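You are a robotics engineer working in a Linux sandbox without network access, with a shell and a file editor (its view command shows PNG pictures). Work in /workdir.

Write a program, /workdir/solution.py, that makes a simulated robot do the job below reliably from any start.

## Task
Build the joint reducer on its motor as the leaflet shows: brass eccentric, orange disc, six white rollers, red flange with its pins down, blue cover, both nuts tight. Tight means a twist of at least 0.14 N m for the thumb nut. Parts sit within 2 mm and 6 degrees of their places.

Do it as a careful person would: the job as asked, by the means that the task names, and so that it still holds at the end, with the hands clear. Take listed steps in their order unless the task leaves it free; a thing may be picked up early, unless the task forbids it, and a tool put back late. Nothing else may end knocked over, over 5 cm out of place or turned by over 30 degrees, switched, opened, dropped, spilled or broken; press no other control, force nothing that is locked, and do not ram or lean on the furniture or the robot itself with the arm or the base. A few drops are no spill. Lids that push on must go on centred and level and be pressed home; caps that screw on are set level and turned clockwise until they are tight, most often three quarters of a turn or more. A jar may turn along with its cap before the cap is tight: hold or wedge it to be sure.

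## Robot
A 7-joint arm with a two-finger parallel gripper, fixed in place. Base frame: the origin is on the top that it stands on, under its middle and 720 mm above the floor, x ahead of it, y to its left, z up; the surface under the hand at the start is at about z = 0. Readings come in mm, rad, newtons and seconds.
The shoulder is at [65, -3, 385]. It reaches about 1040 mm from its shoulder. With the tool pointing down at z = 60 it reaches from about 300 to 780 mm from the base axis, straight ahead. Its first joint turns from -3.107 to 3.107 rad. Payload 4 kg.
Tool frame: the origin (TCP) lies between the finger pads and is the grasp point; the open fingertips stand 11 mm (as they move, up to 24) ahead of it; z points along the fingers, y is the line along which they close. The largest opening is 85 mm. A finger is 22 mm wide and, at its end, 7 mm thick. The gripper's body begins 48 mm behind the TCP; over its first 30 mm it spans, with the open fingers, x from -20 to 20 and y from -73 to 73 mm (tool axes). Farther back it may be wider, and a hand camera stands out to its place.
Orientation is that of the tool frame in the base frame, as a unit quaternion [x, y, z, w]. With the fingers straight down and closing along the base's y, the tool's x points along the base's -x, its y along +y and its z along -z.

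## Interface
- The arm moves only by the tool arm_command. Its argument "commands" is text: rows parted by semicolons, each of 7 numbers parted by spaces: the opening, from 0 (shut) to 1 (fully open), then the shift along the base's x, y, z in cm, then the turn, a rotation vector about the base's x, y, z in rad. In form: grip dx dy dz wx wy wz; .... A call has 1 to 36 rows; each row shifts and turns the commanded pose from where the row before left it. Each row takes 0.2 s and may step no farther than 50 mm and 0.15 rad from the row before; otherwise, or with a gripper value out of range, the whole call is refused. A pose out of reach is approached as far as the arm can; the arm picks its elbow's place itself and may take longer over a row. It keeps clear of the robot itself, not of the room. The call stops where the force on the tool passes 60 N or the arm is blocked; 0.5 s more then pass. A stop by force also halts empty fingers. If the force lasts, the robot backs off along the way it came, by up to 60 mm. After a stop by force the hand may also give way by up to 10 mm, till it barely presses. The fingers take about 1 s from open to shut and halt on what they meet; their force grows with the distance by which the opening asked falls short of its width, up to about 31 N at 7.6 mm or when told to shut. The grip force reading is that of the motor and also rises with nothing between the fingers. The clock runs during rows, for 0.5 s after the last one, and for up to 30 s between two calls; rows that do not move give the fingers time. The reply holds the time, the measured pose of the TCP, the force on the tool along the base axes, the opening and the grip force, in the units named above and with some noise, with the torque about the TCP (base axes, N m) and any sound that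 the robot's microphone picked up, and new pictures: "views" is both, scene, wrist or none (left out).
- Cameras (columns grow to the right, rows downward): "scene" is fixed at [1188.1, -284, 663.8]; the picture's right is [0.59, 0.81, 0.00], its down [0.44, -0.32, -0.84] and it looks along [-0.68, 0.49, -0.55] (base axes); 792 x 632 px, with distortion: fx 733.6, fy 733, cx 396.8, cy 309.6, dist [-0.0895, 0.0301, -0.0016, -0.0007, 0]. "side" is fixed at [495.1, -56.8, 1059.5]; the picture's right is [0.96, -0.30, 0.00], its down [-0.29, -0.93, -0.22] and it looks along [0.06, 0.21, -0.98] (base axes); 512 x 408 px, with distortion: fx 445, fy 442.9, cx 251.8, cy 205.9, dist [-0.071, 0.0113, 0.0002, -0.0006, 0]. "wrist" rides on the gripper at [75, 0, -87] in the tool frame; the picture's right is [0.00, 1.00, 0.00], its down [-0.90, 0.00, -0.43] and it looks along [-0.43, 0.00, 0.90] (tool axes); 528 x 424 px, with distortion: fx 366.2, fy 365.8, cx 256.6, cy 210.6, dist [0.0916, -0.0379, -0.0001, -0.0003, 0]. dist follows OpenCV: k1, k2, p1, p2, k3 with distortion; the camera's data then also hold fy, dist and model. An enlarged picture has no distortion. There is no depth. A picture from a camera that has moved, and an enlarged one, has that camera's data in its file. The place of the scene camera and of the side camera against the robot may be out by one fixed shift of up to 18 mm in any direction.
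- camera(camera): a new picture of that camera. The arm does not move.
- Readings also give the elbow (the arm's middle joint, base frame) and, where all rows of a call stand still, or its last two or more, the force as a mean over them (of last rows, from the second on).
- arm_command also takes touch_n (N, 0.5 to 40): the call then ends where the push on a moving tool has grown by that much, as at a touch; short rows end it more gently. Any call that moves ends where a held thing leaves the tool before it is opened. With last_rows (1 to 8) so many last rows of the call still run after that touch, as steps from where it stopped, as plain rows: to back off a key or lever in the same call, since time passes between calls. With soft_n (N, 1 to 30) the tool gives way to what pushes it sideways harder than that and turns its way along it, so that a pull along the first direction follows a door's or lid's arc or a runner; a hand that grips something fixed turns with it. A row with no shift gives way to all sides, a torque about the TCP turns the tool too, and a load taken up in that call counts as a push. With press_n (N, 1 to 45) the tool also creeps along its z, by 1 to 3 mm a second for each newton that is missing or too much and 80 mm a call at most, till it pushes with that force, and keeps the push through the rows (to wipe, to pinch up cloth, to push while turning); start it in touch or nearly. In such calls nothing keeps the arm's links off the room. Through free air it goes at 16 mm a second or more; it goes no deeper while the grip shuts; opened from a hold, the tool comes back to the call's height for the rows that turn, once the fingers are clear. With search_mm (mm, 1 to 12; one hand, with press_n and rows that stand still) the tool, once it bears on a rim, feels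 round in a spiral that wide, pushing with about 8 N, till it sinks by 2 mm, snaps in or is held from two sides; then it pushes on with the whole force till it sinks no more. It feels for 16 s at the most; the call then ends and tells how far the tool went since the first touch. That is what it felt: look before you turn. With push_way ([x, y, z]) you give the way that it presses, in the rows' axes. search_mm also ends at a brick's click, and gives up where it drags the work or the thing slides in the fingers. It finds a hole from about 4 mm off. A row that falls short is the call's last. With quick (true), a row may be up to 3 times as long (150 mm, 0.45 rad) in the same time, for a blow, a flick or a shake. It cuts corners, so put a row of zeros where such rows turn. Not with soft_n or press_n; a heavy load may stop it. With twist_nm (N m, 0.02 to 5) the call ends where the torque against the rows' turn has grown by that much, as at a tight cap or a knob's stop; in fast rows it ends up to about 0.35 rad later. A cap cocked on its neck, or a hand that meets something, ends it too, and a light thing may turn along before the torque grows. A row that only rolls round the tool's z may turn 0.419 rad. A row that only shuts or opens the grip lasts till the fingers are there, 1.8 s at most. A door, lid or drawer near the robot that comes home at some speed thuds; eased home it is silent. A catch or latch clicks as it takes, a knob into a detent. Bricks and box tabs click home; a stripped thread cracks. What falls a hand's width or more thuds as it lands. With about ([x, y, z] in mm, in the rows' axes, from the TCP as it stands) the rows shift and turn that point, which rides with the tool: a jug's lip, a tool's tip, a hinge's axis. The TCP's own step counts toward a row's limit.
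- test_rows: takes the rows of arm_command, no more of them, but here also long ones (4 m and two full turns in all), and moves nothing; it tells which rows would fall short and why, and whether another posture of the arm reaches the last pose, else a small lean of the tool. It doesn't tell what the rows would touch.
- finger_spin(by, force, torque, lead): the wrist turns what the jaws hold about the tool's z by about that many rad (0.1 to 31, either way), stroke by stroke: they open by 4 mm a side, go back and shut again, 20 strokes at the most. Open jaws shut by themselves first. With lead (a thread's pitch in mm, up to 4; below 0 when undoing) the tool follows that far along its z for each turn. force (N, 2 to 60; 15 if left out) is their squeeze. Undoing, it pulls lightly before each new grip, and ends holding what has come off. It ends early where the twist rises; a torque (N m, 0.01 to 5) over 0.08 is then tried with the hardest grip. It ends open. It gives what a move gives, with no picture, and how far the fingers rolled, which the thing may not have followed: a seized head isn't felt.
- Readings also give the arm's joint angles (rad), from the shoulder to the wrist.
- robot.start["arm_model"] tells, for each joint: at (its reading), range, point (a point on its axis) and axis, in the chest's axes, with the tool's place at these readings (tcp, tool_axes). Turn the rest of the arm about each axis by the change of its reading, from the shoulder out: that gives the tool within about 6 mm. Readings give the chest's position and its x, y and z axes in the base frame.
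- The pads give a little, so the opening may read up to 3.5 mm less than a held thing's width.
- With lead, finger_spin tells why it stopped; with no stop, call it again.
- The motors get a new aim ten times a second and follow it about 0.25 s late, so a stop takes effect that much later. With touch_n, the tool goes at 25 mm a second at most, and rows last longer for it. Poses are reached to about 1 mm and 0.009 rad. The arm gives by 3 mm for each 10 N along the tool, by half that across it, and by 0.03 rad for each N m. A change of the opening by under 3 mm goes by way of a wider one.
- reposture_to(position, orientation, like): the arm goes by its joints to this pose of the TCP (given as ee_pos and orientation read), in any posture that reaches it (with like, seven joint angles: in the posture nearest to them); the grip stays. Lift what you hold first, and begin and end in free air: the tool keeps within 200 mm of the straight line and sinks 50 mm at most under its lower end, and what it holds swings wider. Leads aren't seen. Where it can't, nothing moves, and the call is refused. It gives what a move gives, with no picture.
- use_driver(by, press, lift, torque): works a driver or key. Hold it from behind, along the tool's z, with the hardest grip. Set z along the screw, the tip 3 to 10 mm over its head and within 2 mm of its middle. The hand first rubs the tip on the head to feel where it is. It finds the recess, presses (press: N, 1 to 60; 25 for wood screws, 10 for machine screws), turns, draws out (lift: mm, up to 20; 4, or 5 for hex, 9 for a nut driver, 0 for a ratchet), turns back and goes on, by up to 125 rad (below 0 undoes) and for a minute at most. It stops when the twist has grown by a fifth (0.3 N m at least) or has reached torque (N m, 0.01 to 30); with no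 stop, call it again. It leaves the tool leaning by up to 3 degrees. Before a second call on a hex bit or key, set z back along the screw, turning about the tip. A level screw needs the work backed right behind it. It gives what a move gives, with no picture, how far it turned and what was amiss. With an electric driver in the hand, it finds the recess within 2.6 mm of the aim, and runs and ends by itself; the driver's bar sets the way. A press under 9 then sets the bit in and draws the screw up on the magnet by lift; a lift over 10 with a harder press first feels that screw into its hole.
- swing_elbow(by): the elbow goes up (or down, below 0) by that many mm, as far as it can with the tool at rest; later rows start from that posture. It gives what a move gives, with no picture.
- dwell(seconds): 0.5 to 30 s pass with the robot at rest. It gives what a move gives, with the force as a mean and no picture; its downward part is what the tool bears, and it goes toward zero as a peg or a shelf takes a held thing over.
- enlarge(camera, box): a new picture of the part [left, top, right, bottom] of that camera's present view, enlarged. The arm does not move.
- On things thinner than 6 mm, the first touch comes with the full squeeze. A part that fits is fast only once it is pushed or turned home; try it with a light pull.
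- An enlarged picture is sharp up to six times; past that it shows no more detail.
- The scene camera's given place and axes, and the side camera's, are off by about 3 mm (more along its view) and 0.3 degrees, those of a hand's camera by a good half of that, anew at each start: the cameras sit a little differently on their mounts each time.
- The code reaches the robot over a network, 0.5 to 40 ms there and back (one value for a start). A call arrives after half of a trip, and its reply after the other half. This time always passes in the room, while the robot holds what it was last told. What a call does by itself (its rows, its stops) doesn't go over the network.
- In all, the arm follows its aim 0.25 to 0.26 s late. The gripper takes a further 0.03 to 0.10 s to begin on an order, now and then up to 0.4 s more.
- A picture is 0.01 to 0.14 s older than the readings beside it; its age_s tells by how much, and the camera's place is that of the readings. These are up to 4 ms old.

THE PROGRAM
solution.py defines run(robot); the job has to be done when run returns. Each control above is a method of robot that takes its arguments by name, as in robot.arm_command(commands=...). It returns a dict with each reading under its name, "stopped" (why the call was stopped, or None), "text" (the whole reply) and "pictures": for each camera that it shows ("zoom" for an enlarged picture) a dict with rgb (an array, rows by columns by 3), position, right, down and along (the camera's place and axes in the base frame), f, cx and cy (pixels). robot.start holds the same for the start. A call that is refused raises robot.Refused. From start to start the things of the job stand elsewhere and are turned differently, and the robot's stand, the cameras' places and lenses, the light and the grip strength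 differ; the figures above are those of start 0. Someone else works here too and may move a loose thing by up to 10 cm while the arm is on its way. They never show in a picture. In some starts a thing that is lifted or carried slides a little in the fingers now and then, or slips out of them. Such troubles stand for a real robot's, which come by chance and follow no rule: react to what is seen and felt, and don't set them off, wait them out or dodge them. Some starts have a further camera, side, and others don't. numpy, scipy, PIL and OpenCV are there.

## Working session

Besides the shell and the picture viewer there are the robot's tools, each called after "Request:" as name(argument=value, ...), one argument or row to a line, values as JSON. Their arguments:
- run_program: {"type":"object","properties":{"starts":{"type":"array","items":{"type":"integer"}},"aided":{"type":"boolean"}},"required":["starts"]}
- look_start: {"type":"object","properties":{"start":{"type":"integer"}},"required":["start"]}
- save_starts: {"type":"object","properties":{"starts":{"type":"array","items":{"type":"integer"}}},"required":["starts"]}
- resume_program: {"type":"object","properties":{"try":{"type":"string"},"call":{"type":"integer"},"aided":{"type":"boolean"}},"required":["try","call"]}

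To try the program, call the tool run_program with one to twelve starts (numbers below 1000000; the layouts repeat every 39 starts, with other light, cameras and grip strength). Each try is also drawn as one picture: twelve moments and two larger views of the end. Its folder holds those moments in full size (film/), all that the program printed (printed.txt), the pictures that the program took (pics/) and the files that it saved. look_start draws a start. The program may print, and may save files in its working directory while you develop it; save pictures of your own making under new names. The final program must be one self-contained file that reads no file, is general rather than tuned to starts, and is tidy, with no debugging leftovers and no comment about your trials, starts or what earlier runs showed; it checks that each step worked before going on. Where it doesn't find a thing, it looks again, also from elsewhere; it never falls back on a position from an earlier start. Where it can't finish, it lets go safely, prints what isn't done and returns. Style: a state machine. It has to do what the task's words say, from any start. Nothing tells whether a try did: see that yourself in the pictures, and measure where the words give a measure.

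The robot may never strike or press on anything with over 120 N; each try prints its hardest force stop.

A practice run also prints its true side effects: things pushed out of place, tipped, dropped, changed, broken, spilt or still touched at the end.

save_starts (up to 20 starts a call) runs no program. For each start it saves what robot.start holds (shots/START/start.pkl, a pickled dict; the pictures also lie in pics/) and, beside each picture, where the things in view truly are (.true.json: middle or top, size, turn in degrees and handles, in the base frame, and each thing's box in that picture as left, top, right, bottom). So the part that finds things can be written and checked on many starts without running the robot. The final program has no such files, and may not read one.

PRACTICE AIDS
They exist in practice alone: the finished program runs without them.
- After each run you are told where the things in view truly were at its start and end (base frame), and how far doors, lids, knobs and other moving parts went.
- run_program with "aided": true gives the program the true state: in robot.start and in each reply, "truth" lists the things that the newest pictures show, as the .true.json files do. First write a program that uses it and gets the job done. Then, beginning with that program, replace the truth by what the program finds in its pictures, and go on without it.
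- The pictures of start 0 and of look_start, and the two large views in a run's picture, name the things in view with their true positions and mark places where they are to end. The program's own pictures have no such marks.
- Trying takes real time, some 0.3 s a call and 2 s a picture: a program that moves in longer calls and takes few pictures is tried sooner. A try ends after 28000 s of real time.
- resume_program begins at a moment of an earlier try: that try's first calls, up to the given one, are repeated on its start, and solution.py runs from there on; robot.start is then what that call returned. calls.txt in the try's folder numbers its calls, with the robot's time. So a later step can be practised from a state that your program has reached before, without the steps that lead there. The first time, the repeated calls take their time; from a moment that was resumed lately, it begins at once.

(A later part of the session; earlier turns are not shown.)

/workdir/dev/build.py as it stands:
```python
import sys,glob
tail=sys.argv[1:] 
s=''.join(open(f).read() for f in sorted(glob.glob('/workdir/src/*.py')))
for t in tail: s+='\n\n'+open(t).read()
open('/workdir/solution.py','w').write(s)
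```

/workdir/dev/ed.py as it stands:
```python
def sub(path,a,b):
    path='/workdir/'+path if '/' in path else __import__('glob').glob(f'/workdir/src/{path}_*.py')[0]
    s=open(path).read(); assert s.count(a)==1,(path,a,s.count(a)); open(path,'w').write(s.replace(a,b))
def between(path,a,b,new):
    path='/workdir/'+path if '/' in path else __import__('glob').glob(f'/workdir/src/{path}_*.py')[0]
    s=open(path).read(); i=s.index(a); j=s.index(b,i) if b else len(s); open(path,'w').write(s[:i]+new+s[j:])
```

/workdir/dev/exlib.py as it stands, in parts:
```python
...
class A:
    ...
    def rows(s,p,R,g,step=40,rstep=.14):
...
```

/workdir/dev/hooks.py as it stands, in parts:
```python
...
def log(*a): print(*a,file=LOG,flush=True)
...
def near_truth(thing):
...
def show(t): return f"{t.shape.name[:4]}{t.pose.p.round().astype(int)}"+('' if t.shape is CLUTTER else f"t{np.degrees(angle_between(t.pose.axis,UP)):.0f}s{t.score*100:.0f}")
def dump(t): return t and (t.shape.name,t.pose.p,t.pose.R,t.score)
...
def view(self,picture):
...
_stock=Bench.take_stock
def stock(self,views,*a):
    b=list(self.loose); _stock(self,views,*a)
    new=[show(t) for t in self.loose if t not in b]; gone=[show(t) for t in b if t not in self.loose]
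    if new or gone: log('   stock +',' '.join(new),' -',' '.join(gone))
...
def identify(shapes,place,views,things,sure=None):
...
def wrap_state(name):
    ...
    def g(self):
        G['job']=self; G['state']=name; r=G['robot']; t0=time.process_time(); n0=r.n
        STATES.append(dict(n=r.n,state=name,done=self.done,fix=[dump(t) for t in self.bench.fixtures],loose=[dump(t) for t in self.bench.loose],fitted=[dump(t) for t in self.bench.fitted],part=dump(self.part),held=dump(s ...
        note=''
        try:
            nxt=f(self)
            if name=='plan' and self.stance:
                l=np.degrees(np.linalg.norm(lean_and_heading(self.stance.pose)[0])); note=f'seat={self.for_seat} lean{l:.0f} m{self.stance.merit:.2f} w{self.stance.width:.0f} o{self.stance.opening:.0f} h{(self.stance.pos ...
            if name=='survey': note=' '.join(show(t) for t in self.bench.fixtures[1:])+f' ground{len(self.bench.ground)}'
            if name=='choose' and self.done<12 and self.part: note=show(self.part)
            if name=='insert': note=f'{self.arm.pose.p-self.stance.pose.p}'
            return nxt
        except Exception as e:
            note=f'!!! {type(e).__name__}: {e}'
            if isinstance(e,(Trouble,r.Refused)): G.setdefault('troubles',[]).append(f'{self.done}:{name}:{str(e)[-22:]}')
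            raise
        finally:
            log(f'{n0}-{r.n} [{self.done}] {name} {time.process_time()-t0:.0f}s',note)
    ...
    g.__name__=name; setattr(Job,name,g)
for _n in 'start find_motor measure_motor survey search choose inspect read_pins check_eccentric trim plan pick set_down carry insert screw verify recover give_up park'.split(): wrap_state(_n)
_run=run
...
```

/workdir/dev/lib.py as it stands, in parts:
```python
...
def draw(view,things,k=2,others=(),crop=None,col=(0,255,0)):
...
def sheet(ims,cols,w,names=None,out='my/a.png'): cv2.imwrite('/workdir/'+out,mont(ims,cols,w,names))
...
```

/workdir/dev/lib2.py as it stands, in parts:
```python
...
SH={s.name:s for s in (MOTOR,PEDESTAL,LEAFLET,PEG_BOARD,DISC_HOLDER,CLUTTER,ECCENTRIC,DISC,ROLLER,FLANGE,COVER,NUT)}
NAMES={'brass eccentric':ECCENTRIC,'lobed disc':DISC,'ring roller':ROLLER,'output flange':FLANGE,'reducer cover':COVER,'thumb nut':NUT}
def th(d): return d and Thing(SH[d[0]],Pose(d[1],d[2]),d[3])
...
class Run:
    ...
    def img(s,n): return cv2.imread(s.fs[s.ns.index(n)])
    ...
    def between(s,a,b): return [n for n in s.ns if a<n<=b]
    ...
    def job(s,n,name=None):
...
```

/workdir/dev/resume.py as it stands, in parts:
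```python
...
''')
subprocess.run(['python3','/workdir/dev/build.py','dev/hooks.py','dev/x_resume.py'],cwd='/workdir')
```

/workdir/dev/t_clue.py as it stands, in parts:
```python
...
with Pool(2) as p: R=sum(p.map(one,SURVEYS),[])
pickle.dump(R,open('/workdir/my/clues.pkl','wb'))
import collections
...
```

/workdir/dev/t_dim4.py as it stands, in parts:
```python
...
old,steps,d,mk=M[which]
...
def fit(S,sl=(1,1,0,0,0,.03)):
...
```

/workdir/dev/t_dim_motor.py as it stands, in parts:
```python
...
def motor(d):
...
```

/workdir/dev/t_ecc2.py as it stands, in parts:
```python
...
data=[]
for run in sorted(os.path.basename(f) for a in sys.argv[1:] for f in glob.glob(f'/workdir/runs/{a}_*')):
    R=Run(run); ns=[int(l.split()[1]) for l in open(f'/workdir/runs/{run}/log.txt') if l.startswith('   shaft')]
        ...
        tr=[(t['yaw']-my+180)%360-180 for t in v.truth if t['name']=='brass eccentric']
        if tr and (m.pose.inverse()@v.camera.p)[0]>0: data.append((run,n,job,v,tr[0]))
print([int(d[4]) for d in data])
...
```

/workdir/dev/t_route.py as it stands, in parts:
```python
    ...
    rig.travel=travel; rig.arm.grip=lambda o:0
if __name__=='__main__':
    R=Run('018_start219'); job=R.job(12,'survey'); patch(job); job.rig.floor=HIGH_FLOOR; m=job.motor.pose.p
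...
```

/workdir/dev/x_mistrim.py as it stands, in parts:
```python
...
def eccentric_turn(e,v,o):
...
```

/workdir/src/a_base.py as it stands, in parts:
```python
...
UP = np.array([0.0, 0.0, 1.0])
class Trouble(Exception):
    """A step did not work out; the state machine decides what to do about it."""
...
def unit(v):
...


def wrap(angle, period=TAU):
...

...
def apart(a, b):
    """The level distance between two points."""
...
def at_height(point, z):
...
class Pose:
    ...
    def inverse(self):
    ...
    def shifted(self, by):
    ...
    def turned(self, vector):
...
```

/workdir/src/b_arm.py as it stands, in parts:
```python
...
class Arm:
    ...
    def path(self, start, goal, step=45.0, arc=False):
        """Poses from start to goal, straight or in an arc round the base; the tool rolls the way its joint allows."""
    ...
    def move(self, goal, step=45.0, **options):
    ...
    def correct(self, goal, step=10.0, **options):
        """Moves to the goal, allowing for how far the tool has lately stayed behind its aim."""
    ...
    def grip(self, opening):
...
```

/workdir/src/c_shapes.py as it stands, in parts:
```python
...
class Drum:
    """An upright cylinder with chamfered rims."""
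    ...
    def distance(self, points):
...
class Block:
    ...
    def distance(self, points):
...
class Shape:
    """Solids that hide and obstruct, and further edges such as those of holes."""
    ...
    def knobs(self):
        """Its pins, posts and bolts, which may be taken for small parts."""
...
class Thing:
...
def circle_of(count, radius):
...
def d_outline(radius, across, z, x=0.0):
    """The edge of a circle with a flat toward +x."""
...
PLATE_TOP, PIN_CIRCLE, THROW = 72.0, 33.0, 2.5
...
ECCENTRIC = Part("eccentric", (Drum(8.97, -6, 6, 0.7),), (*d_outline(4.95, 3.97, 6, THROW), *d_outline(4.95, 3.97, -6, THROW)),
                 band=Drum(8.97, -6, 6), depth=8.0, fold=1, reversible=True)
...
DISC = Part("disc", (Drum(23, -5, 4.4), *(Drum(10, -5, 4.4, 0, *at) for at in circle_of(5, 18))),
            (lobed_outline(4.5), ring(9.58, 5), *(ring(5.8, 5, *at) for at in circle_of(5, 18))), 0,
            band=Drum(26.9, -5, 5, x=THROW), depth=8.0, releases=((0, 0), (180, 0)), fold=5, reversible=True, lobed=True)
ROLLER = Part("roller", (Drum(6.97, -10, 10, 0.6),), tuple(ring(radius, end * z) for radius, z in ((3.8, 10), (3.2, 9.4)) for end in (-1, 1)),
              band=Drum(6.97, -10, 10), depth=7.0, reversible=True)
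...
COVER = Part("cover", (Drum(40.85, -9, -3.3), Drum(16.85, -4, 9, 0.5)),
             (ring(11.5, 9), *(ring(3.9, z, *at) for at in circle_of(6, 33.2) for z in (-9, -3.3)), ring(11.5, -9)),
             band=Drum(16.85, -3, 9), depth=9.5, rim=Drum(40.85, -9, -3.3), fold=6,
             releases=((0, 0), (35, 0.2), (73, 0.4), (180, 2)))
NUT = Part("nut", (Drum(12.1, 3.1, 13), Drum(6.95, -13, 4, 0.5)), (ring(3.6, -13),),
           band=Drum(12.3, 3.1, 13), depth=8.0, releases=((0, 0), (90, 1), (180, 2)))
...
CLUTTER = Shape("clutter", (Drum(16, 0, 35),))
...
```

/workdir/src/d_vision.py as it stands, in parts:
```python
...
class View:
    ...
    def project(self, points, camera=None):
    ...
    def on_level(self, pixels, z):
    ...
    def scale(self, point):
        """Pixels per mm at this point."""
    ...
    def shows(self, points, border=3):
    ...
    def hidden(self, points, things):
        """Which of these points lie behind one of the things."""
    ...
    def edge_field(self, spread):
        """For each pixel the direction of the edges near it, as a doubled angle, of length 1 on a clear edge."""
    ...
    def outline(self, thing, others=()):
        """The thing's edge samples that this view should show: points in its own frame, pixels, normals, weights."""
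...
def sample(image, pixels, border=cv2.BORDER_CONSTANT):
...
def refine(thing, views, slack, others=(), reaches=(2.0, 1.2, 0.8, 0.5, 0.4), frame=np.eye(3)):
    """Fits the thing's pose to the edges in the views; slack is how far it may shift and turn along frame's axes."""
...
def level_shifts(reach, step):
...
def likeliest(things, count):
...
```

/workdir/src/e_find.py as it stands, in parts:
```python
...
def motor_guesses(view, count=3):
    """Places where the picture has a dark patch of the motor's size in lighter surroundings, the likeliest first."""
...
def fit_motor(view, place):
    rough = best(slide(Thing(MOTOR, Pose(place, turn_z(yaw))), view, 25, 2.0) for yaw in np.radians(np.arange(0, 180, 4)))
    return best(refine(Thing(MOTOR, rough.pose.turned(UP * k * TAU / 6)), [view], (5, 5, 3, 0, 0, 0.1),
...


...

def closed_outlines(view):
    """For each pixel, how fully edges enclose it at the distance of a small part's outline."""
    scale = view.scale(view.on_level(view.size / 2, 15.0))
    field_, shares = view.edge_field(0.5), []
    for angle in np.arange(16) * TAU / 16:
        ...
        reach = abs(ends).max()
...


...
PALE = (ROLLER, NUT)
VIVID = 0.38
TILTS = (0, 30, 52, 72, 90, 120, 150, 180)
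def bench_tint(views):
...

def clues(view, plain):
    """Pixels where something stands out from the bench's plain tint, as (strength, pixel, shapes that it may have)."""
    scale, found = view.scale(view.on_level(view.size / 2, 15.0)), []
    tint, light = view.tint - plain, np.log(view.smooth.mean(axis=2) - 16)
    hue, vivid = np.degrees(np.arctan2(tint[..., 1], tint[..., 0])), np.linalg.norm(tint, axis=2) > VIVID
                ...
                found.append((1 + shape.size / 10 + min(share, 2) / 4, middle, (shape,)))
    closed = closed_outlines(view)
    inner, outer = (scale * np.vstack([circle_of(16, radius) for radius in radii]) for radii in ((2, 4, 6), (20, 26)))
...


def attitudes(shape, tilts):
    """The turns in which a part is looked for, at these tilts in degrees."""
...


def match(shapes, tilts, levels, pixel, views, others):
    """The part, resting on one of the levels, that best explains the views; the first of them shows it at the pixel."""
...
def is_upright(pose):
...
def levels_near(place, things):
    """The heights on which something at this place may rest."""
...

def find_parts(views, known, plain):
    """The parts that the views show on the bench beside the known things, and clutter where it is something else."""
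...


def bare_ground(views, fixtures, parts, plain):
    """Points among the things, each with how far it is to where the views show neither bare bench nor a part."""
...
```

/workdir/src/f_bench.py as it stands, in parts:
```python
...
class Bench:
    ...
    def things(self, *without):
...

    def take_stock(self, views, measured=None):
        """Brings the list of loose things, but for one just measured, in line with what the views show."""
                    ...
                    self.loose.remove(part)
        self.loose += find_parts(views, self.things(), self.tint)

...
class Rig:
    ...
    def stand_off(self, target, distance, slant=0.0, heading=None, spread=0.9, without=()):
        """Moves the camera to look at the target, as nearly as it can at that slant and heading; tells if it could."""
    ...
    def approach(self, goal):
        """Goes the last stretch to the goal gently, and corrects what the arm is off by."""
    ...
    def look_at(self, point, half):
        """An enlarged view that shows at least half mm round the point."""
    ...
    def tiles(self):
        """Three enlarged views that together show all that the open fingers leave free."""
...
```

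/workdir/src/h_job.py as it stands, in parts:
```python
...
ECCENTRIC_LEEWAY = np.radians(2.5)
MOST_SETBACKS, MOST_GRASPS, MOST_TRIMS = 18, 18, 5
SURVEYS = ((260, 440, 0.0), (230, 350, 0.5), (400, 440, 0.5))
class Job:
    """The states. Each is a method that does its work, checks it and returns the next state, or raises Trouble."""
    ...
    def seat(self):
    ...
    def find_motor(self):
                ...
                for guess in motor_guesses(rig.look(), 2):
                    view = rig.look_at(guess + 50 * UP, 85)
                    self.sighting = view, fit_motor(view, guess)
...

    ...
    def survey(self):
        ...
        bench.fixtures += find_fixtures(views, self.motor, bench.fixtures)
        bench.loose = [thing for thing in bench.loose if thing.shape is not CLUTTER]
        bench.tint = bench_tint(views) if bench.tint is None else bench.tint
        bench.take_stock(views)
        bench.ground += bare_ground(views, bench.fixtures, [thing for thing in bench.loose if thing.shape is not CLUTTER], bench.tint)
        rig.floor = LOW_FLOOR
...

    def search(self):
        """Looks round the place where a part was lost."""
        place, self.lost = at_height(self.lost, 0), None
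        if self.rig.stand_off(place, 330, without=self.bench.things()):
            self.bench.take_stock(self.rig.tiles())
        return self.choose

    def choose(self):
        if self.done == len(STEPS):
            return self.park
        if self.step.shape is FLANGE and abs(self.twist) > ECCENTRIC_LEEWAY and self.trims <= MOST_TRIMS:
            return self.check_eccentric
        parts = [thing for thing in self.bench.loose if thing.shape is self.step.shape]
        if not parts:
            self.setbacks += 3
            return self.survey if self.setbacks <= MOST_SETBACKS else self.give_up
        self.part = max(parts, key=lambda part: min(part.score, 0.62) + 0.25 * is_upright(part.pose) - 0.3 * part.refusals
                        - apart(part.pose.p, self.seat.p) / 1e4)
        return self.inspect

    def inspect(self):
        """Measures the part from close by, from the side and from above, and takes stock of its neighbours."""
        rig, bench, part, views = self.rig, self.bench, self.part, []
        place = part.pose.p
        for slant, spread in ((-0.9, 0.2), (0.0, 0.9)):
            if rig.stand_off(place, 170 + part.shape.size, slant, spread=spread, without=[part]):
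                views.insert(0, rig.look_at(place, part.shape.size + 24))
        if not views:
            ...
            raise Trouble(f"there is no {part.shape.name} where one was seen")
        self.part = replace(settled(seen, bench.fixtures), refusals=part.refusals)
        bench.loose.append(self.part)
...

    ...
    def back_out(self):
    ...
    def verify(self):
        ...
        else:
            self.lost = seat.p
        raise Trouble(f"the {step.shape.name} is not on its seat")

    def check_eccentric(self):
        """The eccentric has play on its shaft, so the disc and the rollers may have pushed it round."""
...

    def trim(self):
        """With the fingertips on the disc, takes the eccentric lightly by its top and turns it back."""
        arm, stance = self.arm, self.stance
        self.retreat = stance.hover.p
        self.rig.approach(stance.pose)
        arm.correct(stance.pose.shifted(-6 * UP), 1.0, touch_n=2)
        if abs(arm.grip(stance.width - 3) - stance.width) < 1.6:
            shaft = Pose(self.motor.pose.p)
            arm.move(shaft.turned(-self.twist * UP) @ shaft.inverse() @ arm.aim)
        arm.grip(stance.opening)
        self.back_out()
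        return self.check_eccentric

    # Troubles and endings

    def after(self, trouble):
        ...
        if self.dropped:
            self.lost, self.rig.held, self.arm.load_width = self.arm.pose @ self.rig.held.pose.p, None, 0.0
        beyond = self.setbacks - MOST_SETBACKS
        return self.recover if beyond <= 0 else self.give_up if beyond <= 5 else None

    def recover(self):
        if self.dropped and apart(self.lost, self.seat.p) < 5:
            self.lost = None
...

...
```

```bash
cd /workdir/dev && export OMP_NUM_THREADS=1; python3 - <<'E'
s=open('t_ecc2.py').read()
s=s[:s.index('body=')].replace("if tr and (m.pose.inverse()@v.camera.p)[0]>0:","if tr and (m.pose.inverse()@v.camera.p)[0]>0:").replace('ns[:4]','ns')+'''
def meas(e,v,others,k,soft,outer):
    D=d_outline(4.95,3.97,6,THROW); S=Shape('t',(Drum(8.9,-6,4.5),),(*D,*[D[1]]*k),0)
    shaft=Pose(np.array([THROW,0,0])); light=np.log(v.smooth[...,1]-16); top=e.pose@(0,0,6)
    moves=(v.project(top+level_shifts(1.3,.07))-v.project(top))[:,None]; angles=np.arange(-.36,.361,.01); sc=[]
    for a in angles:
        _,px,nr,w=v.outline(Thing(S,e.pose@shaft.turned(UP*a)@shaft.inverse()),others)
        step=sample(light,px+moves-outer*nr)-sample(light,px+moves+outer*nr)
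        sc.append((np.tanh(-step/soft)@w).max()/w.sum())
    sc=ndimage.gaussian_filter1d(sc,2,mode='nearest'); return np.degrees(angles[sc.argmax()]),sc.max()
for k,soft,outer in product((0,2),(.3,1,3),(.7,1.5)):
    r=np.array([meas(j.bench.fitted[0],v,j.bench.things(j.bench.fitted[0]),k,soft,outer) for run,n,j,v,tr in data]); errs=r[:,0]-[d[4] for d in data]
    print(k,soft,outer,'score %.2f/%.2f rms %.2f'%(r[:,1].mean(),r[:,1].min(),np.sqrt(np.mean(errs**2))),' '.join(map(str,np.round(errs).astype(int))))
'''
open('t_ecc4.py','w').write(s)
E
python3 t_ecc4.py 020 022 024
```

```text
[2, -1, 2, 2, 0, 3, 2, 0, -11, -10, -9, -1, 7, 7, 7, 7, 7, 6, 2, 2]
0 0.3 0.7 score 0.22/0.11 rms 17.08 -6 -5 -20 19 -6 -20 5 -3 -2 3 -5 -4 -21 4 -28 -28 -28 -27 -23 -23
0 0.3 1.5 score 0.33/0.15 rms 18.27 -6 -5 -20 -1 -6 -21 -23 -2 -2 1 -4 -3 -21 -28 -28 -27 -28 -27 -23 -23
0 1 0.7 score 0.08/0.04 rms 17.95 11 12 -20 19 2 -22 5 -21 2 29 3 -4 -21 4 11 -24 -28 -25 -23 -23
0 1 1.5 score 0.14/0.07 rms 16.72 -6 12 -20 -1 -6 -21 5 -2 -2 3 -5 -4 -21 4 -28 -26 -28 -27 -23 -23
0 3 0.7 score 0.03/0.01 rms 18.00 11 12 -20 19 2 -22 5 -21 2 29 3 -7 -21 4 11 -24 -28 -25 -23 -23
0 3 1.5 score 0.05/0.02 rms 17.08 16 13 -20 -2 -5 -22 5 -2 2 3 -5 -3 -21 4 -28 -26 -28 -27 -23 -23
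2 0.3 0.7 score 0.28/0.19 rms 11.19 -5 12 -20 -12 -7 12 0 -3 -2 2 -5 -5 -25 4 6 -16 -16 -4 -14 -9
2 0.3 1.5 score 0.42/0.26 rms 8.91 -6 -5 -19 -9 -6 10 -3 -3 10 1 0 -4 -6 -8 5 -16 -4 -4 -15 -13
2 1 0.7 score 0.10/0.07 rms 11.44 -5 12 19 19 -9 13 0 -3 -2 3 2 -8 -25 5 0 -16 -16 -4 -15 -8
2 1 1.5 score 0.18/0.10 rms 8.69 -5 13 19 -3 -5 10 -3 -2 -1 3 2 -5 -7 4 6 -16 -4 -4 -15 -12
2 3 0.7 score 0.04/0.02 rms 11.26 -5 12 19 19 2 13 0 -3 -2 3 2 -8 -25 5 0 -16 -16 -4 -15 -8
2 3 1.5 score 0.06/0.04 rms 8.43 -5 13 19 -3 -4 10 -3 -2 -1 3 2 -5 -7 4 6 -16 -4 -4 -15 -9
```

```bash
cd /workdir/dev && export OMP_NUM_THREADS=1; sed -i 's/np.tanh(-step/np.tanh(step/' t_ecc4.py; python3 t_ecc4.py 020 022 024
```

```text
[2, -1, 2, 2, 0, 3, 2, 0, -11, -10, -9, -1, 7, 7, 7, 7, 7, 6, 2, 2]
0 0.3 0.7 score 0.91/0.37 rms 0.73 -1 0 0 0 -1 0 0 1 1 0 0 2 1 0 0 0 -1 1 0 0
0 0.3 1.5 score 0.96/0.51 rms 1.48 0 -1 1 0 -1 0 4 2 1 0 0 2 -2 -1 1 0 0 2 0 0
0 1 0.7 score 0.50/0.16 rms 0.61 -1 1 0 0 0 0 0 1 0 0 0 2 1 0 0 0 0 1 0 0
0 1 1.5 score 0.68/0.28 rms 0.89 -1 2 1 0 -1 0 0 1 1 0 0 2 1 0 1 0 0 1 1 0
0 3 0.7 score 0.19/0.06 rms 0.64 -1 1 0 0 0 0 0 1 0 0 0 2 1 0 1 0 0 1 0 0
0 3 1.5 score 0.28/0.11 rms 0.91 -1 2 0 0 0 1 0 1 0 0 0 2 1 0 1 0 -1 1 1 0
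2 0.3 0.7 score 0.91/0.55 rms 0.46 -1 0 0 0 0 0 1 0 0 0 0 0 0 0 0 0 -1 1 0 0
2 0.3 1.5 score 0.97/0.67 rms 1.14 -1 0 0 0 -1 0 4 -1 1 0 0 2 -1 0 1 0 0 1 0 0
2 1 0.7 score 0.51/0.27 rms 0.48 -1 0 0 0 0 0 0 0 0 0 0 1 1 0 0 0 0 1 0 0
2 1 1.5 score 0.70/0.42 rms 0.55 -1 1 0 0 0 0 0 1 0 0 0 1 0 0 0 0 -1 1 0 0
2 3 0.7 score 0.19/0.10 rms 0.49 -1 0 0 0 0 0 0 0 0 0 0 1 1 0 0 0 0 1 0 0
2 3 1.5 score 0.30/0.17 rms 0.65 -1 1 0 0 0 1 0 1 0 0 0 1 1 0 1 0 -1 1 0 0
```

```bash
cd /workdir/dev && export OMP_NUM_THREADS=1; python3 - <<'E'
from ed import *
between('c','ECCENTRIC_TOP =','DISC = Part','''D_HOLE = Shape("D hole", (Drum(8.9, -6, 4.5),), (*ECCENTRIC.marks[:2], ECCENTRIC.marks[1], ECCENTRIC.marks[1]), 0)
''')
between('e','def eccentric_turn','def settled','''def eccentric_turn(eccentric, view, others):
    """How far the fitted eccentric has turned, told by the dark hole in its top, or None where that does not show well."""
    shaft, top = Pose(np.array([THROW, 0, 0])), eccentric.pose @ (0, 0, 6)
    light, moves = np.log(view.smooth[..., 1] - 16), view.project(top + level_shifts(1.3, 0.07)) - view.project(top)
    angles, contrasts = np.linspace(-0.38, 0.38, 77), []
    for angle in angles:
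        _, pixels, normals, weights = view.outline(Thing(D_HOLE, eccentric.pose @ shaft.turned(UP * angle) @ shaft.inverse()), others)
        if len(pixels) < 10:
            return None
        outside, inside = (sample(light, pixels + moves[:, None] + side * normals) for side in (-0.8, 0.8))
        contrasts.append((np.tanh((outside - inside) / 0.5) @ weights).max() / weights.sum())
    contrasts = ndimage.gaussian_filter1d(contrasts, 2, mode="nearest")
    return angles[contrasts.argmax()] if contrasts.max() > 0.3 else None


''')
E
cat > t_miss.py <<'E'
from lib2 import *
ims=[];names=[]
for run,a,b,P in (('024_start284',614,646,(433,365,10)),('024_start284',711,718,(412,486,11)),('024_start285',303,368,(807,177,13))):
    R=Run(run); P=np.array(P,float); k=0
    for n in R.between(a,b):
        v=R[n]
        if v.shows(P,8) and not v.hidden(P[None],v.blinds)[0] and k<5:
            k+=1; c=v.project(P).astype(int); h=int(40*v.scale(P)); im=cv2.copyMakeBorder(R.img(n),h,h,h,h,0)[c[1]:c[1]+2*h,c[0]:c[0]+2*h]
            cl=closed_outlines(v); s=int(10*v.scale(P)); m=cl[max(0,c[1]-s):c[1]+s,max(0,c[0]-s):c[0]+s].max()
            near=[(round(float(x[0]),2),[s.name for s in x[2]]) for x in clues(v,R.tint) if np.linalg.norm(x[1]-c)<14*v.scale(P)]
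            print(run,n,round(v.scale(P),2),round(float(m),2),near)
            ims.append(cv2.resize(im,(260,260),interpolation=cv2.INTER_CUBIC)); names.append(f'{run[-3:]} {n}')
sheet(ims,6,260,names)
E
python3 t_miss.py
```

```text
024_start284 618 2.08 0.49 []
024_start284 637 2.1 0.46 []
024_start284 642 1.91 0.47 []
024_start284 716 2.1 0.48 []
024_start284 717 2.1 0.39 []
024_start285 334 2.09 0.6 [(0.6, ['roller', 'nut'])]
024_start285 339 1.99 0.61 [(0.61, ['roller', 'nut'])]
024_start285 340 1.97 0.6 [(0.6, ['roller', 'nut'])]
024_start285 343 1.57 0.54 [(0.54, ['roller', 'nut'])]
024_start285 368 1.69 0.53 [(0.53, ['roller', 'nut'])]
```

View /workdir/my/a.png

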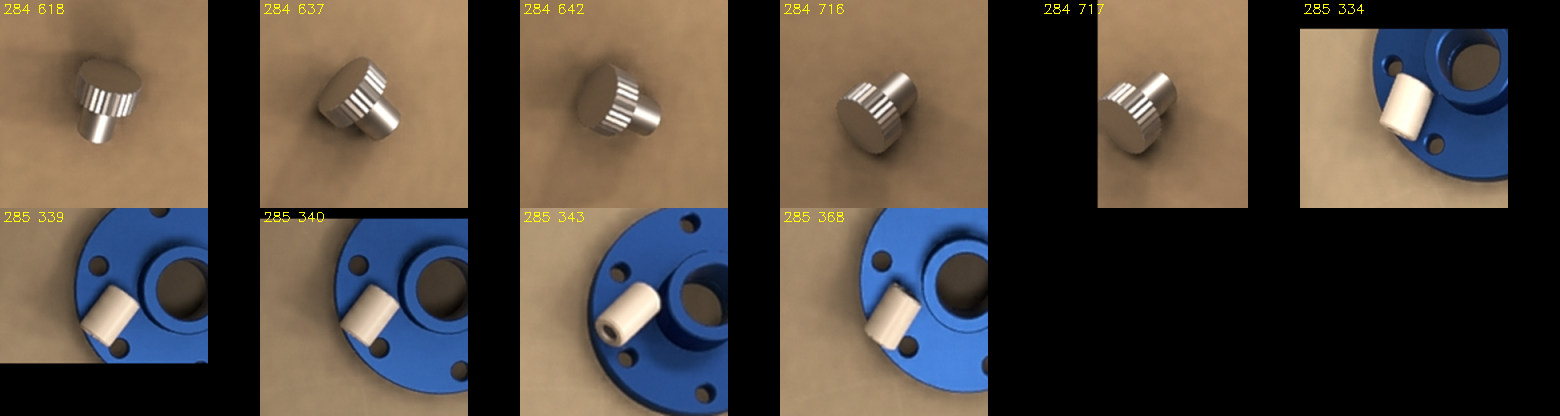

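```bash
cd /workdir/dev && export OMP_NUM_THREADS=1 OPENBLAS_NUM_THREADS=1; cat > t_clue2.py <<'E'
from lib2 import *
def one(run):
    R=Run(run); rows=[]
    for a,b in zip(R.states,R.states[1:]):
        if a['state'] not in('survey','search'): continue
        fix=[th(d) for d in b['fix']]; seen={}
        for n in R.between(a['n'],b['n']):
            v=R[n]; scale=v.scale(v.on_level(v.size/2,15.)); closed=closed_outlines(v)
            busy=cv2.GaussianBlur(np.linalg.norm(v.edge_field(0),axis=2),(0,0),5*scale)
            light=np.log(v.smooth.mean(axis=2)-16); tint=v.tint-R.tint
            inner,outer=(scale*np.vstack([circle_of(16,r) for r in radii]) for radii in((2,4,6,8),(20,26)))
            T=[(t,v.project(np.array(t['centre'],float))) for t in v.truth if t['name'] in NAMES or 'conn' in t['name'] or 'relay' in t['name']]
            for px in np.argwhere((closed==cv2.dilate(closed,np.ones((int(14*scale),)*2)))&(closed>.3))[:,::-1]:
                place=v.on_level(px,22.)
                if v.hidden(place[None],fix+v.blinds)[0] or apart(place,R.shoulder)>1000: continue
                near=min(T,key=lambda t:np.linalg.norm(t[1]-px),default=None); kind='-'; key=None
                if near and np.linalg.norm(near[1]-px)<(13 if near[0]['name'] in('ring roller','thumb nut') else 45 if 'cover' in near[0]['name'] else 28)*scale: kind=near[0]['name'].split()[-1]+('L' if 20<near[0]['tilt']<160 else ''); key=tuple(near[0]['centre'])
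                ins,ar=(sample(light,px+o,cv2.BORDER_REPLICATE) for o in(inner,outer)); col=np.median(sample(tint,px+inner),axis=0)
                rows.append((run,n,a['n'],kind,key,place,px,closed[px[1],px[0]],busy[px[1],px[0]],np.percentile(ins,70)-np.median(ar),np.percentile(ins,92)-np.median(ar),np.ptp(np.percentile(ins,(5,95))),*col,np.median(ins),np.median(light)))
    return rows
if __name__=='__main__':
    from multiprocessing import Pool
    with Pool(2) as p: rows=sum(p.map(one,sorted(os.path.basename(f) for a in ('020','022','024') for f in glob.glob(f'/workdir/runs/{a}_*'))),[])
    pickle.dump(rows,open('/workdir/my/clues.pkl','wb'))
    from collections import defaultdict
    D=defaultdict(dict)
    for i,r in enumerate(rows):
        k=(r[0],r[1],r[4]) if r[3][:3] in('nut','rol') else i
        if k not in D[r[3]] or r[7]>D[r[3]][k][0]: D[r[3]][k]=r[7:14]
    for k,v in D.items():
        X=np.array(list(v.values())); print(f'{k:11s}',len(X),' | '.join(n+' '+' '.join('%.2f'%x for x in np.percentile(X[:,i],(3,20,50,90))) for i,n in enumerate(('closed','busy','b70','b92','ptp'))))
E
time python3 t_clue2.py
```

```text
disc        583 closed 0.48 0.68 0.71 0.88 | busy 0.32 0.35 0.37 0.40 | b70 -0.35 -0.09 0.07 0.23 | b92 -0.24 0.05 0.16 0.31 | ptp 0.76 1.00 1.17 1.59
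-           1101 closed 0.31 0.35 0.43 0.53 | busy 0.18 0.27 0.32 0.37 | b70 -0.50 -0.14 0.05 0.45 | b92 -0.28 -0.04 0.14 0.55 | ptp 0.21 0.53 1.30 1.69
flange      145 closed 0.35 0.48 0.76 0.83 | busy 0.09 0.11 0.14 0.33 | b70 -0.92 -0.60 -0.26 0.02 | b92 -0.81 -0.43 -0.17 0.04 | ptp 0.02 0.03 0.06 0.96
roller      525 closed 0.38 0.67 0.74 0.79 | busy 0.36 0.40 0.42 0.45 | b70 -0.18 0.25 0.32 0.42 | b92 0.18 0.38 0.43 0.51 | ptp 0.74 0.98 1.16 1.59
nut         232 closed 0.34 0.51 0.71 0.82 | busy 0.03 0.04 0.06 0.31 | b70 -0.25 0.14 0.36 0.63 | b92 -0.20 0.16 0.39 0.64 | ptp 0.00 0.02 0.04 0.62
cover       137 closed 0.30 0.33 0.83 0.91 | busy 0.16 0.20 0.24 0.32 | b70 -1.08 -0.74 -0.47 -0.00 | b92 -1.01 -0.65 -0.43 0.07 | ptp 0.17 0.42 0.71 1.13
eccentric   91 closed 0.40 0.71 0.76 0.82 | busy 0.29 0.32 0.35 0.39 | b70 -0.61 -0.44 -0.22 0.27 | b92 -0.41 -0.25 -0.10 0.35 | ptp 0.99 1.24 1.43 1.77
relay       89 closed 0.33 0.36 0.42 0.50 | busy 0.20 0.23 0.34 0.38 | b70 -0.62 -0.56 -0.36 0.26 | b92 -0.51 -0.39 -0.26 0.47 | ptp 0.26 0.34 0.42 0.76
connector   114 closed 0.34 0.44 0.50 0.57 | busy 0.28 0.31 0.37 0.43 | b70 -0.70 -0.35 -0.06 0.05 | b92 -0.26 -0.14 0.03 0.51 | ptp 0.40 0.63 0.86 1.13
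rollerL     49 closed 0.34 0.49 0.55 0.60 | busy 0.18 0.22 0.26 0.33 | b70 -0.24 0.40 0.49 0.66 | b92 0.21 0.44 0.54 0.70 | ptp 0.49 0.65 0.78 1.36
eccentricL  19 closed 0.31 0.39 0.58 0.64 | busy 0.20 0.32 0.39 0.46 | b70 -0.49 -0.16 -0.03 0.43 | b92 -0.28 0.03 0.17 0.47 | ptp 0.45 0.78 1.25 1.42
nutL        10 closed 0.41 0.45 0.48 0.51 | busy 0.24 0.27 0.31 0.42 | b70 -0.27 -0.18 -0.10 0.33 | b92 -0.09 0.07 0.32 0.51 | ptp 0.52 0.54 0.75 1.03
flangeL     5 closed 0.32 0.41 0.46 0.56 | busy 0.29 0.29 0.37 0.40 | b70 -0.46 -0.44 -0.43 -0.34 | b92 -0.29 -0.21 -0.10 -0.01 | ptp 0.58 0.60 1.02 1.12
real	1m42.235s
user	2m43.447s
sys	0m22.058s
```

```bash
cd /workdir/dev && export OMP_NUM_THREADS=1 OPENBLAS_NUM_THREADS=1; cat > t_mot2.py <<'E'
from lib2 import *
R=Run('024_start281'); ns=R.between(0,37); print(ns); ims=[]; nm=[]
for n in ns:
    v=R[n]
    if v.f<400:
        gs=motor_guesses(v,2); print(n,[g.round() for g in gs],end=' '); last=gs
    else:
        g=last.pop(0); m=fit_motor(v,g); print(n,m.pose.p.round(),round(np.degrees(m.pose.yaw)),round(m.score,2))
        if apart(g,(526,256))<60: ims.append(draw(v,[m],k=1)); nm.append(str(n))
sheet(ims[:4],4,440,nm)
E
python3 t_mot2.py
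```

```text
[4, 5, 6, 8, 9, 10, 12, 13, 14, 16, 17, 18, 20, 21, 22, 24, 25, 26, 28, 29, 30, 32, 33, 34, 36, 37]
4 [array([ 431., -167.,    0.]), array([431., 174.,   0.])] 5 [ 413. -151.   -1.] 0 0.13
6 [423. 196.   1.] 94 0.1
8 [array([533., 285.,   0.]), array([470.,  33.,   0.])] 9 [526. 260.   2.] 0 0.22
10 [458.   9.  -2.] 171 0.05
12 [array([470., -33.,   0.]), array([ 321., -326.,    0.])] 13 [464. -49.  -1.] 91 0.12
14 [ 296. -331.    1.] 24 0.05
16 [array([503., 301.,   0.]), array([147., 519.,   0.])] 17 [519. 290.  -3.] 94 0.15
18 [155. 525.   2.] 0 0.22
20 [array([ 411., -228.,    0.]), array([ 121., -403.,    0.])] 21 [ 421. -203.   -2.] 72 0.13
22 [  97. -393.    1.] -152 0.03
24 [array([254., 358.,   0.]), array([ 30., 594.,   0.])] 25 [266. 337.  -1.] 48 0.05
26 [ 47. 599.  -1.] 89 0.18
28 [array([ 255., -373.,    0.]), array([ 301., -259.,    0.])] 29 [ 271. -368.    0.] -69 0.08
30 [ 307. -285.   -0.] 59 0.09
32 [array([ 437., -166.,    0.]), array([438., 175.,   0.])] 33 [ 417. -150.    1.] 0 0.13
34 [425. 196.  -0.] 93 0.12
36 [array([528., 272.,   0.]), array([471.,  37.,   0.])] 37 [526. 256.   2.] 0 0.78
```

View /workdir/my/a.png

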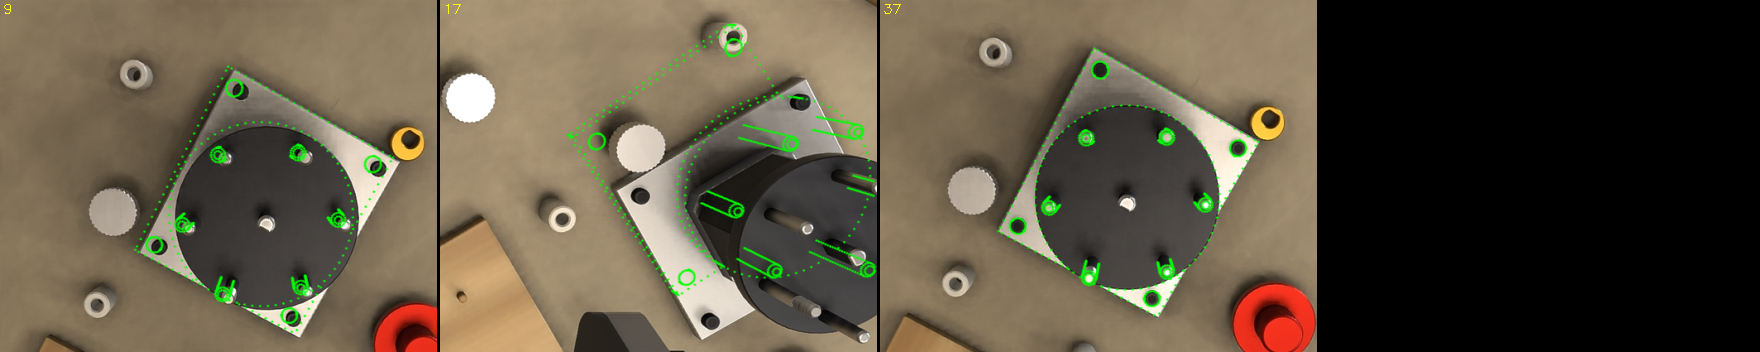

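```bash
cd /workdir/dev && export OMP_NUM_THREADS=1 OPENBLAS_NUM_THREADS=1; python3 - <<'E'
from ed import *
sub('e','view, 25, 2.0) for yaw','view, 48, 2.5) for yaw')
sub('h','guess + 50 * UP, 85)','guess + 50 * UP, 95)')
sub('e','''def closed_outlines(view):
    """For each pixel, how fully edges enclose it at the distance of a small part's outline."""
    scale = view.scale(view.on_level(view.size / 2, 15.0))
''','''def closed_outlines(view, scale):
    """For each pixel, how fully edges enclose it at the distance of a small part's outline."""
''')
between('e','def clues(','    tint, light =','''def clues(view, plain, level=15.0, missing=None):
    """Pixels where something stands out from the bench's plain tint, as (strength, pixel, shapes that it may have).

    If a pale part is missing, faint clues count too.
    """
    scale, found = view.scale(view.on_level(view.size / 2, level)), []
''')
between('e','    closed = closed_outlines(view)','def attitudes','''    closed = closed_outlines(view, scale)
    inner, outer = (scale * np.vstack([circle_of(16, radius) for radius in radii]) for radii in ((2, 4, 6), (20, 26)))
    for pixel in np.argwhere((closed == cv2.dilate(closed, np.ones((int(14 * scale),) * 2))) & (closed > 0.36))[:, ::-1]:
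        strength, colour = closed[pixel[1], pixel[0]], np.median(sample(tint, pixel + inner), axis=0)
        inside, around = (sample(light, pixel + offsets, cv2.BORDER_REPLICATE) for offsets in (inner, outer))
        on_green = np.mean(sample(tint, pixel + outer) @ (-1.0, 0.8) > 0.8) > 0.25
        if on_green or (np.linalg.norm(colour) > VIVID and colour[1] > 0):
            found += [(strength / 2, pixel.astype(float), ())] * int(strength > 0.44)
        elif strength > (0.44 if np.percentile(inside, 70) > np.median(around) + 0.03 else 0.55):
            found.append((strength, pixel.astype(float), PALE))
        elif missing in PALE and inside.max() > np.median(around) - 0.1:
            found.append((strength / 2, pixel.astype(float), (missing,)))
    return found


''')
between('e','def find_parts','def bare_ground','''def jammed(part, things):
    """Whether a part at this pose would be inside one of the things."""
    return any(thing.distance(part.pose @ part.shape.surface, 0.0).min() < -2.5 for thing in things)


def find_parts(views, known, plain, missing=None):
    """The parts that the views show on the bench beside the known things, and clutter where it is something else."""
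    found, tried = [], []
    fixtures = [thing for thing in known if not isinstance(thing.shape, Part) and thing.shape is not CLUTTER]
    small = [thing for thing in known if thing not in fixtures and not (missing in PALE and thing.shape in (DISC, COVER))]
    small += [Thing(thing.shape.knobs, thing.pose) for thing in fixtures if thing.shape.knobs.solids]
    every = [(view, *clue) for view in views for clue in clues(view, plain, missing=missing)]
    for view, _, pixel, shapes in sorted(every, key=lambda clue: -clue[1]):
        place, sight = view.on_level(pixel, 22.0), np.array([view.on_level(pixel, z) for z in range(6, 45, 3)])
        pale = bool(shapes) and shapes[0] in PALE
        alike = [thing for thing in small + found if pale or not shapes or thing.shape in shapes]
        if (np.linalg.norm(place) > 1060 or view.hidden(place[None], fixtures + view.blinds)[0]
                or any(thing.distance(sight, 9.0).min() < 2.5 for thing in alike)
                or sum(apart(place, other) < 12 for other, kind in tried if kind == shapes) >= 2):
            continue
        tried.append((place, shapes))
        showing = [other for other in views if other is not view and other.shows(place, 12)
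                   and not other.hidden(place[None], fixtures + other.blinds)[0]]
        showing = [view] + sorted(showing, key=lambda other: -unit(other.camera.p - place)[2])[:3]
        thing = identify(shapes, place, showing, known + found) if shapes else None
        score, evidence = (0.4, 0.7) if pale else (0.45, 2.0)
        if thing and thing.score > score and thing.evidence > evidence * thing.shape.size:
            found += [thing] * (not (pale and jammed(thing, [other for other in known if other.shape in (DISC, COVER)])))
        elif len(shapes) != 1 and all(other.distance(sight, 30.0).min() > 18 for other in known + found):
            found.append(Thing(CLUTTER, Pose(at_height(view.on_level(pixel, 12.0), 0))))
    return found


def find_stray(shape, views, motor, things, plain):
    """The part of this shape that the views, the first from above, show on top of the motor, or None."""
    fits = []
    for _, pixel, shapes in clues(views[0], plain, PLATE_TOP + 20, shape):
        place = views[0].on_level(pixel, PLATE_TOP + 20)
        if shape in shapes and apart(place, motor.pose.p) < 55:
            levels = np.arange(PLATE_TOP, 116, 4) if shape.size > 20 else levels_near(at_height(place, 116), things)
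            fits.append(match((shape,), (15, *TILTS), levels, pixel, views, things))
    return next(iter(likeliest([fit for fit in fits if fit.score > 0.4 and not jammed(fit, things)], 1)), None)


''')
sub('f','def take_stock(self, views, measured=None):','def take_stock(self, views, measured=None, missing=None):')
sub('f','find_parts(views, self.things(), self.tint)','find_parts(views, self.things(), self.tint, missing)')
sub('h','''        bench.loose = [thing for thing in bench.loose if thing.shape is not CLUTTER]
        bench.tint = bench_tint(views) if bench.tint is None else bench.tint
        bench.take_stock(views)
''','''        bench.loose = [thing for thing in bench.loose if thing.shape is not CLUTTER or thing.refusals]
        bench.tint = bench_tint(views) if bench.tint is None else bench.tint
        bench.take_stock(views, missing=self.step.shape if self.surveys > 1 else None)
''')
between('h','    def search(self)','    def choose','''    def search(self):
        """Looks round the place where a part was lost."""
        bench, lost, before = self.bench, self.lost, self.bench.things()
        if self.rig.stand_off(at_height(lost.pose.p, 0), 330, without=before):
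            bench.take_stock(self.rig.tiles(), missing=lost.shape)
        found = any(thing.shape is lost.shape and thing.score > 0.6 for thing in bench.things(*before))
        if not found and apart(lost.pose.p, self.motor.pose.p) < 130:
            return self.search_motor
        self.lost = None
        return self.choose

    def search_motor(self):
        """Looks whether the lost part lies on top of the motor."""
        shape, self.lost = self.lost.shape, None
        views = self.two_views(self.motor.pose @ (0, 0, PLATE_TOP + 20), 200, 64, self.bench.things())
        self.part = views and find_stray(shape, views, self.motor, self.bench.things(), self.bench.tint)
        if not self.part:
            return self.choose
        self.bench.loose.append(self.part)
        return self.inspect

    def two_views(self, place, distance, half, without):
        """Enlarged views of the place from above and from the side, as far as the camera can get them."""
        return [self.rig.look_at(place, half) for slant, spread in ((-0.9, 0.2), (0.0, 0.9))
                if self.rig.stand_off(place, distance, slant, spread=spread, without=without)][::-1]

''')
between('h','        rig, bench, part, views = self.rig, self.bench, self.part, []','        self.part = replace(settled','''        rig, bench, part, place = self.rig, self.bench, self.part, self.part.pose.p
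        views = self.two_views(place, 170 + part.shape.size, part.shape.size + 24, [part])
        bench.loose.remove(part)
        if not views:
            bench.loose.append(Thing(CLUTTER, Pose(at_height(place, 0))))
            raise Trouble("the camera cannot get a view of the part")
        seen = identify(PALE if part.shape in PALE else (part.shape,), place, views, bench.things(), 0.55)
        if not is_upright(part.pose) or place[2] > PLATE_TOP:
            seen = likeliest([seen, refine(part, views, (2, 2, 1.5, 0.15, 0.15, 0.15), bench.things())], 1)[0]
        if seen.score < 0.45:
            self.lost = part if is_upright(part.pose) and part.score > 0.55 else None
            if place[2] < PLATE_TOP and (seen.score > 0.33 or (seen.score > 0.2 and not self.lost)):
                bench.loose.append(Thing(CLUTTER, Pose(at_height(place, 0)), refusals=int(seen.score < 0.4)))
            raise Trouble(f"there is no {part.shape.name} where one was seen")
''')
sub('h','''            self.lost = seat.p
''','''            self.lost = Thing(step.shape, seat)
''')
sub('h','''            self.lost, self.rig.held, self.arm.load_width = self.arm.pose @ self.rig.held.pose.p, None, 0.0
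''','''            self.lost = Thing(self.rig.held.shape, self.arm.pose @ self.rig.held.pose)
            self.rig.held, self.arm.load_width = None, 0.0
''')
sub('h','apart(self.lost, self.seat.p) < 5','apart(self.lost.pose.p, self.seat.p) < 5')
sub('h','MOST_SETBACKS, MOST_GRASPS, MOST_TRIMS = 18, 18, 5','MOST_SETBACKS, MOST_GRASPS, MOST_TRIMS = 30, 18, 6')
sub('dev/hooks.py','search choose','search search_motor choose')
sub('dev/hooks.py','def stock(self,views,*a):\n    b=list(self.loose); _stock(self,views,*a)','def stock(self,views,*a,**k):\n    b=list(self.loose); _stock(self,views,*a,**k)')
sub('dev/hooks.py',"if name=='insert':","if name=='search_motor' and self.part: note=show(self.part)+near_truth(self.part)\n            if name=='insert':")
sub('dev/hooks.py',"if name=='choose' and self.done<12 and self.part:","if name=='choose' and nxt.__name__=='inspect':")
E
python3 t_mot2.py | head -4; cat > t_keen.py <<'E'
from lib2 import *
for run,n,shape in (('024_start284',614,NUT),('024_start284',618,NUT),('024_start284',711,NUT),('024_start285',312,ROLLER),('024_start285',340,ROLLER)):
    R=Run(run); k=[i for i,s in enumerate(R.states) if s['n']==n and s['state'] in('survey','search')][0]; job=R.job(n,R.states[k]['state']); b=job.bench
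    b.loose=[t for t in b.loose if t.shape is not CLUTTER and t.shape is not shape]
    t0=time.time(); F=find_parts([R[i] for i in R.between(n,R.states[k+1]['n'])],b.things(),b.tint,shape); print(run,n,' '.join(map(show,F)),f'{time.time()-t0:.0f}s')
E
python3 t_keen.py
```

```text
[4, 5, 6, 8, 9, 10, 12, 13, 14, 16, 17, 18, 20, 21, 22, 24, 25, 26, 28, 29, 30, 32, 33, 34, 36, 37]
4 [array([ 431., -167.,    0.]), array([431., 174.,   0.])] 5 [ 414. -152.   -0.] 0 0.09
6 [419. 223.  -3.] 91 0.11
8 [array([533., 285.,   0.]), array([470.,  33.,   0.])] 9 [526. 256.   2.] 0 0.79
024_start284 614  2s
024_start284 618 clut[ 39 306   0] clut[ 10 259   0] nut[432 365  11]t71s53 9s
024_start284 711 nut[411 487  10]t70s51 2s
024_start285 312 cove[824 155  21]t0s61 clut[242 238   0] 6s
024_start285 340 disc[ 176 -157   28]t91s64 disc[ 190 -115   28]t87s86 disc[ 264 -336   25]t52s91 roll[807 176  14]t97s60 roll[185 303  12]t73s62 roll[137 311   6]t85s48 clut[100 216   0] clut[189 227   0] clut[245 245   0] clut[ 18 273   0] clut[ 57 273   0] roll[193 319   7]t96s40 roll[1016  287   12]t28s42 roll[138 201  10]t76s62 roll[-42 202   9]t71s40 30s
```

```bash
cd /workdir/dev && export OMP_NUM_THREADS=1 OPENBLAS_NUM_THREADS=1; python3 - <<'E'
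from ed import *
sub('e','''    small = [thing for thing in known if thing not in fixtures and not (missing in PALE and thing.shape in (DISC, COVER))]
''','''    bearers = [thing for thing in known if thing.shape in (DISC, COVER) and missing in PALE]
    small = [thing for thing in known if thing not in fixtures]
''')
sub('e','alike = [thing for thing in small + found if pale or not shapes or thing.shape in shapes]','alike = [thing for thing in small + found if (thing not in bearers if pale else not shapes or thing.shape in shapes)]')
sub('e','found += [thing] * (not (pale and jammed(thing, [other for other in known if other.shape in (DISC, COVER)])))','found += [thing] * (not jammed(thing, bearers))')
between('h','    def trim(self)','    # Troubles','''    def trim(self):
        """With the fingertips on the disc, takes the eccentric lightly by its top and turns it back."""
        arm, stance, shaft = self.arm, self.stance, Pose(self.motor.pose.p)
        self.retreat = stance.hover.p
        self.rig.approach(stance.pose)
        arm.correct(stance.pose.shifted(-6 * UP), 1.0, touch_n=TRIM[0])
        arm.grip(stance.width - TRIM[1])
        arm.move(shaft.turned(-self.twist * UP) @ shaft.inverse() @ arm.aim)
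        arm.grip(stance.opening)
        self.back_out()
        return self.check_eccentric

''')
E
python3 t_keen.py | cut -c1-200
cat > x_trim.py <<'E'
TRIM=[2,3]
_choose=Job.choose
def choose(self):
    if self.done<2: return _choose(self)
    def ty():
        T={t['name']:t['yaw'] for t in G['robot'].truth}; my=np.degrees(self.motor.pose.yaw)
        return wrap(T.get('brass eccentric',np.nan)+180-my,360),wrap(T.get('lobed disc',np.nan)+180-my,72)
    self.check_eccentric(); k=0
    for rep in range(2):
        for TRIM[0],TRIM[1] in product((2,4,7),(1.5,2.5,3.5)):
            a=ty(); self.trims=0; want=-7 if a[0]>0 else 7; self.twist=-np.radians(want); self.trim(); self.check_eccentric(); b=ty()
            log('TRIM',*TRIM,want,round(b[0]-a[0],1),'disc',round(b[1]-a[1],1),'meas',round(np.degrees(self.twist)-b[0],1))
    return self.park
choose.__name__='choose'; Job.choose=choose
E
cd .. && python3 dev/build.py dev/hooks.py dev/x_trim.py
```

```text
024_start284 614  2s
024_start284 618 clut[ 39 306   0] clut[ 10 259   0] nut[432 365  11]t71s53 9s
024_start284 711 nut[411 487  10]t70s51 2s
024_start285 312 roll[807 175  15]t88s71 clut[242 238   0] 11s
024_start285 340 disc[ 176 -157   28]t91s64 disc[ 264 -336   25]t52s91 roll[807 176  14]t97s60 roll[185 303  12]t73s62 roll[137 311   6]t85s48 clut[100 216   0] clut[189 227   0] clut[245 245   0] clu
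```

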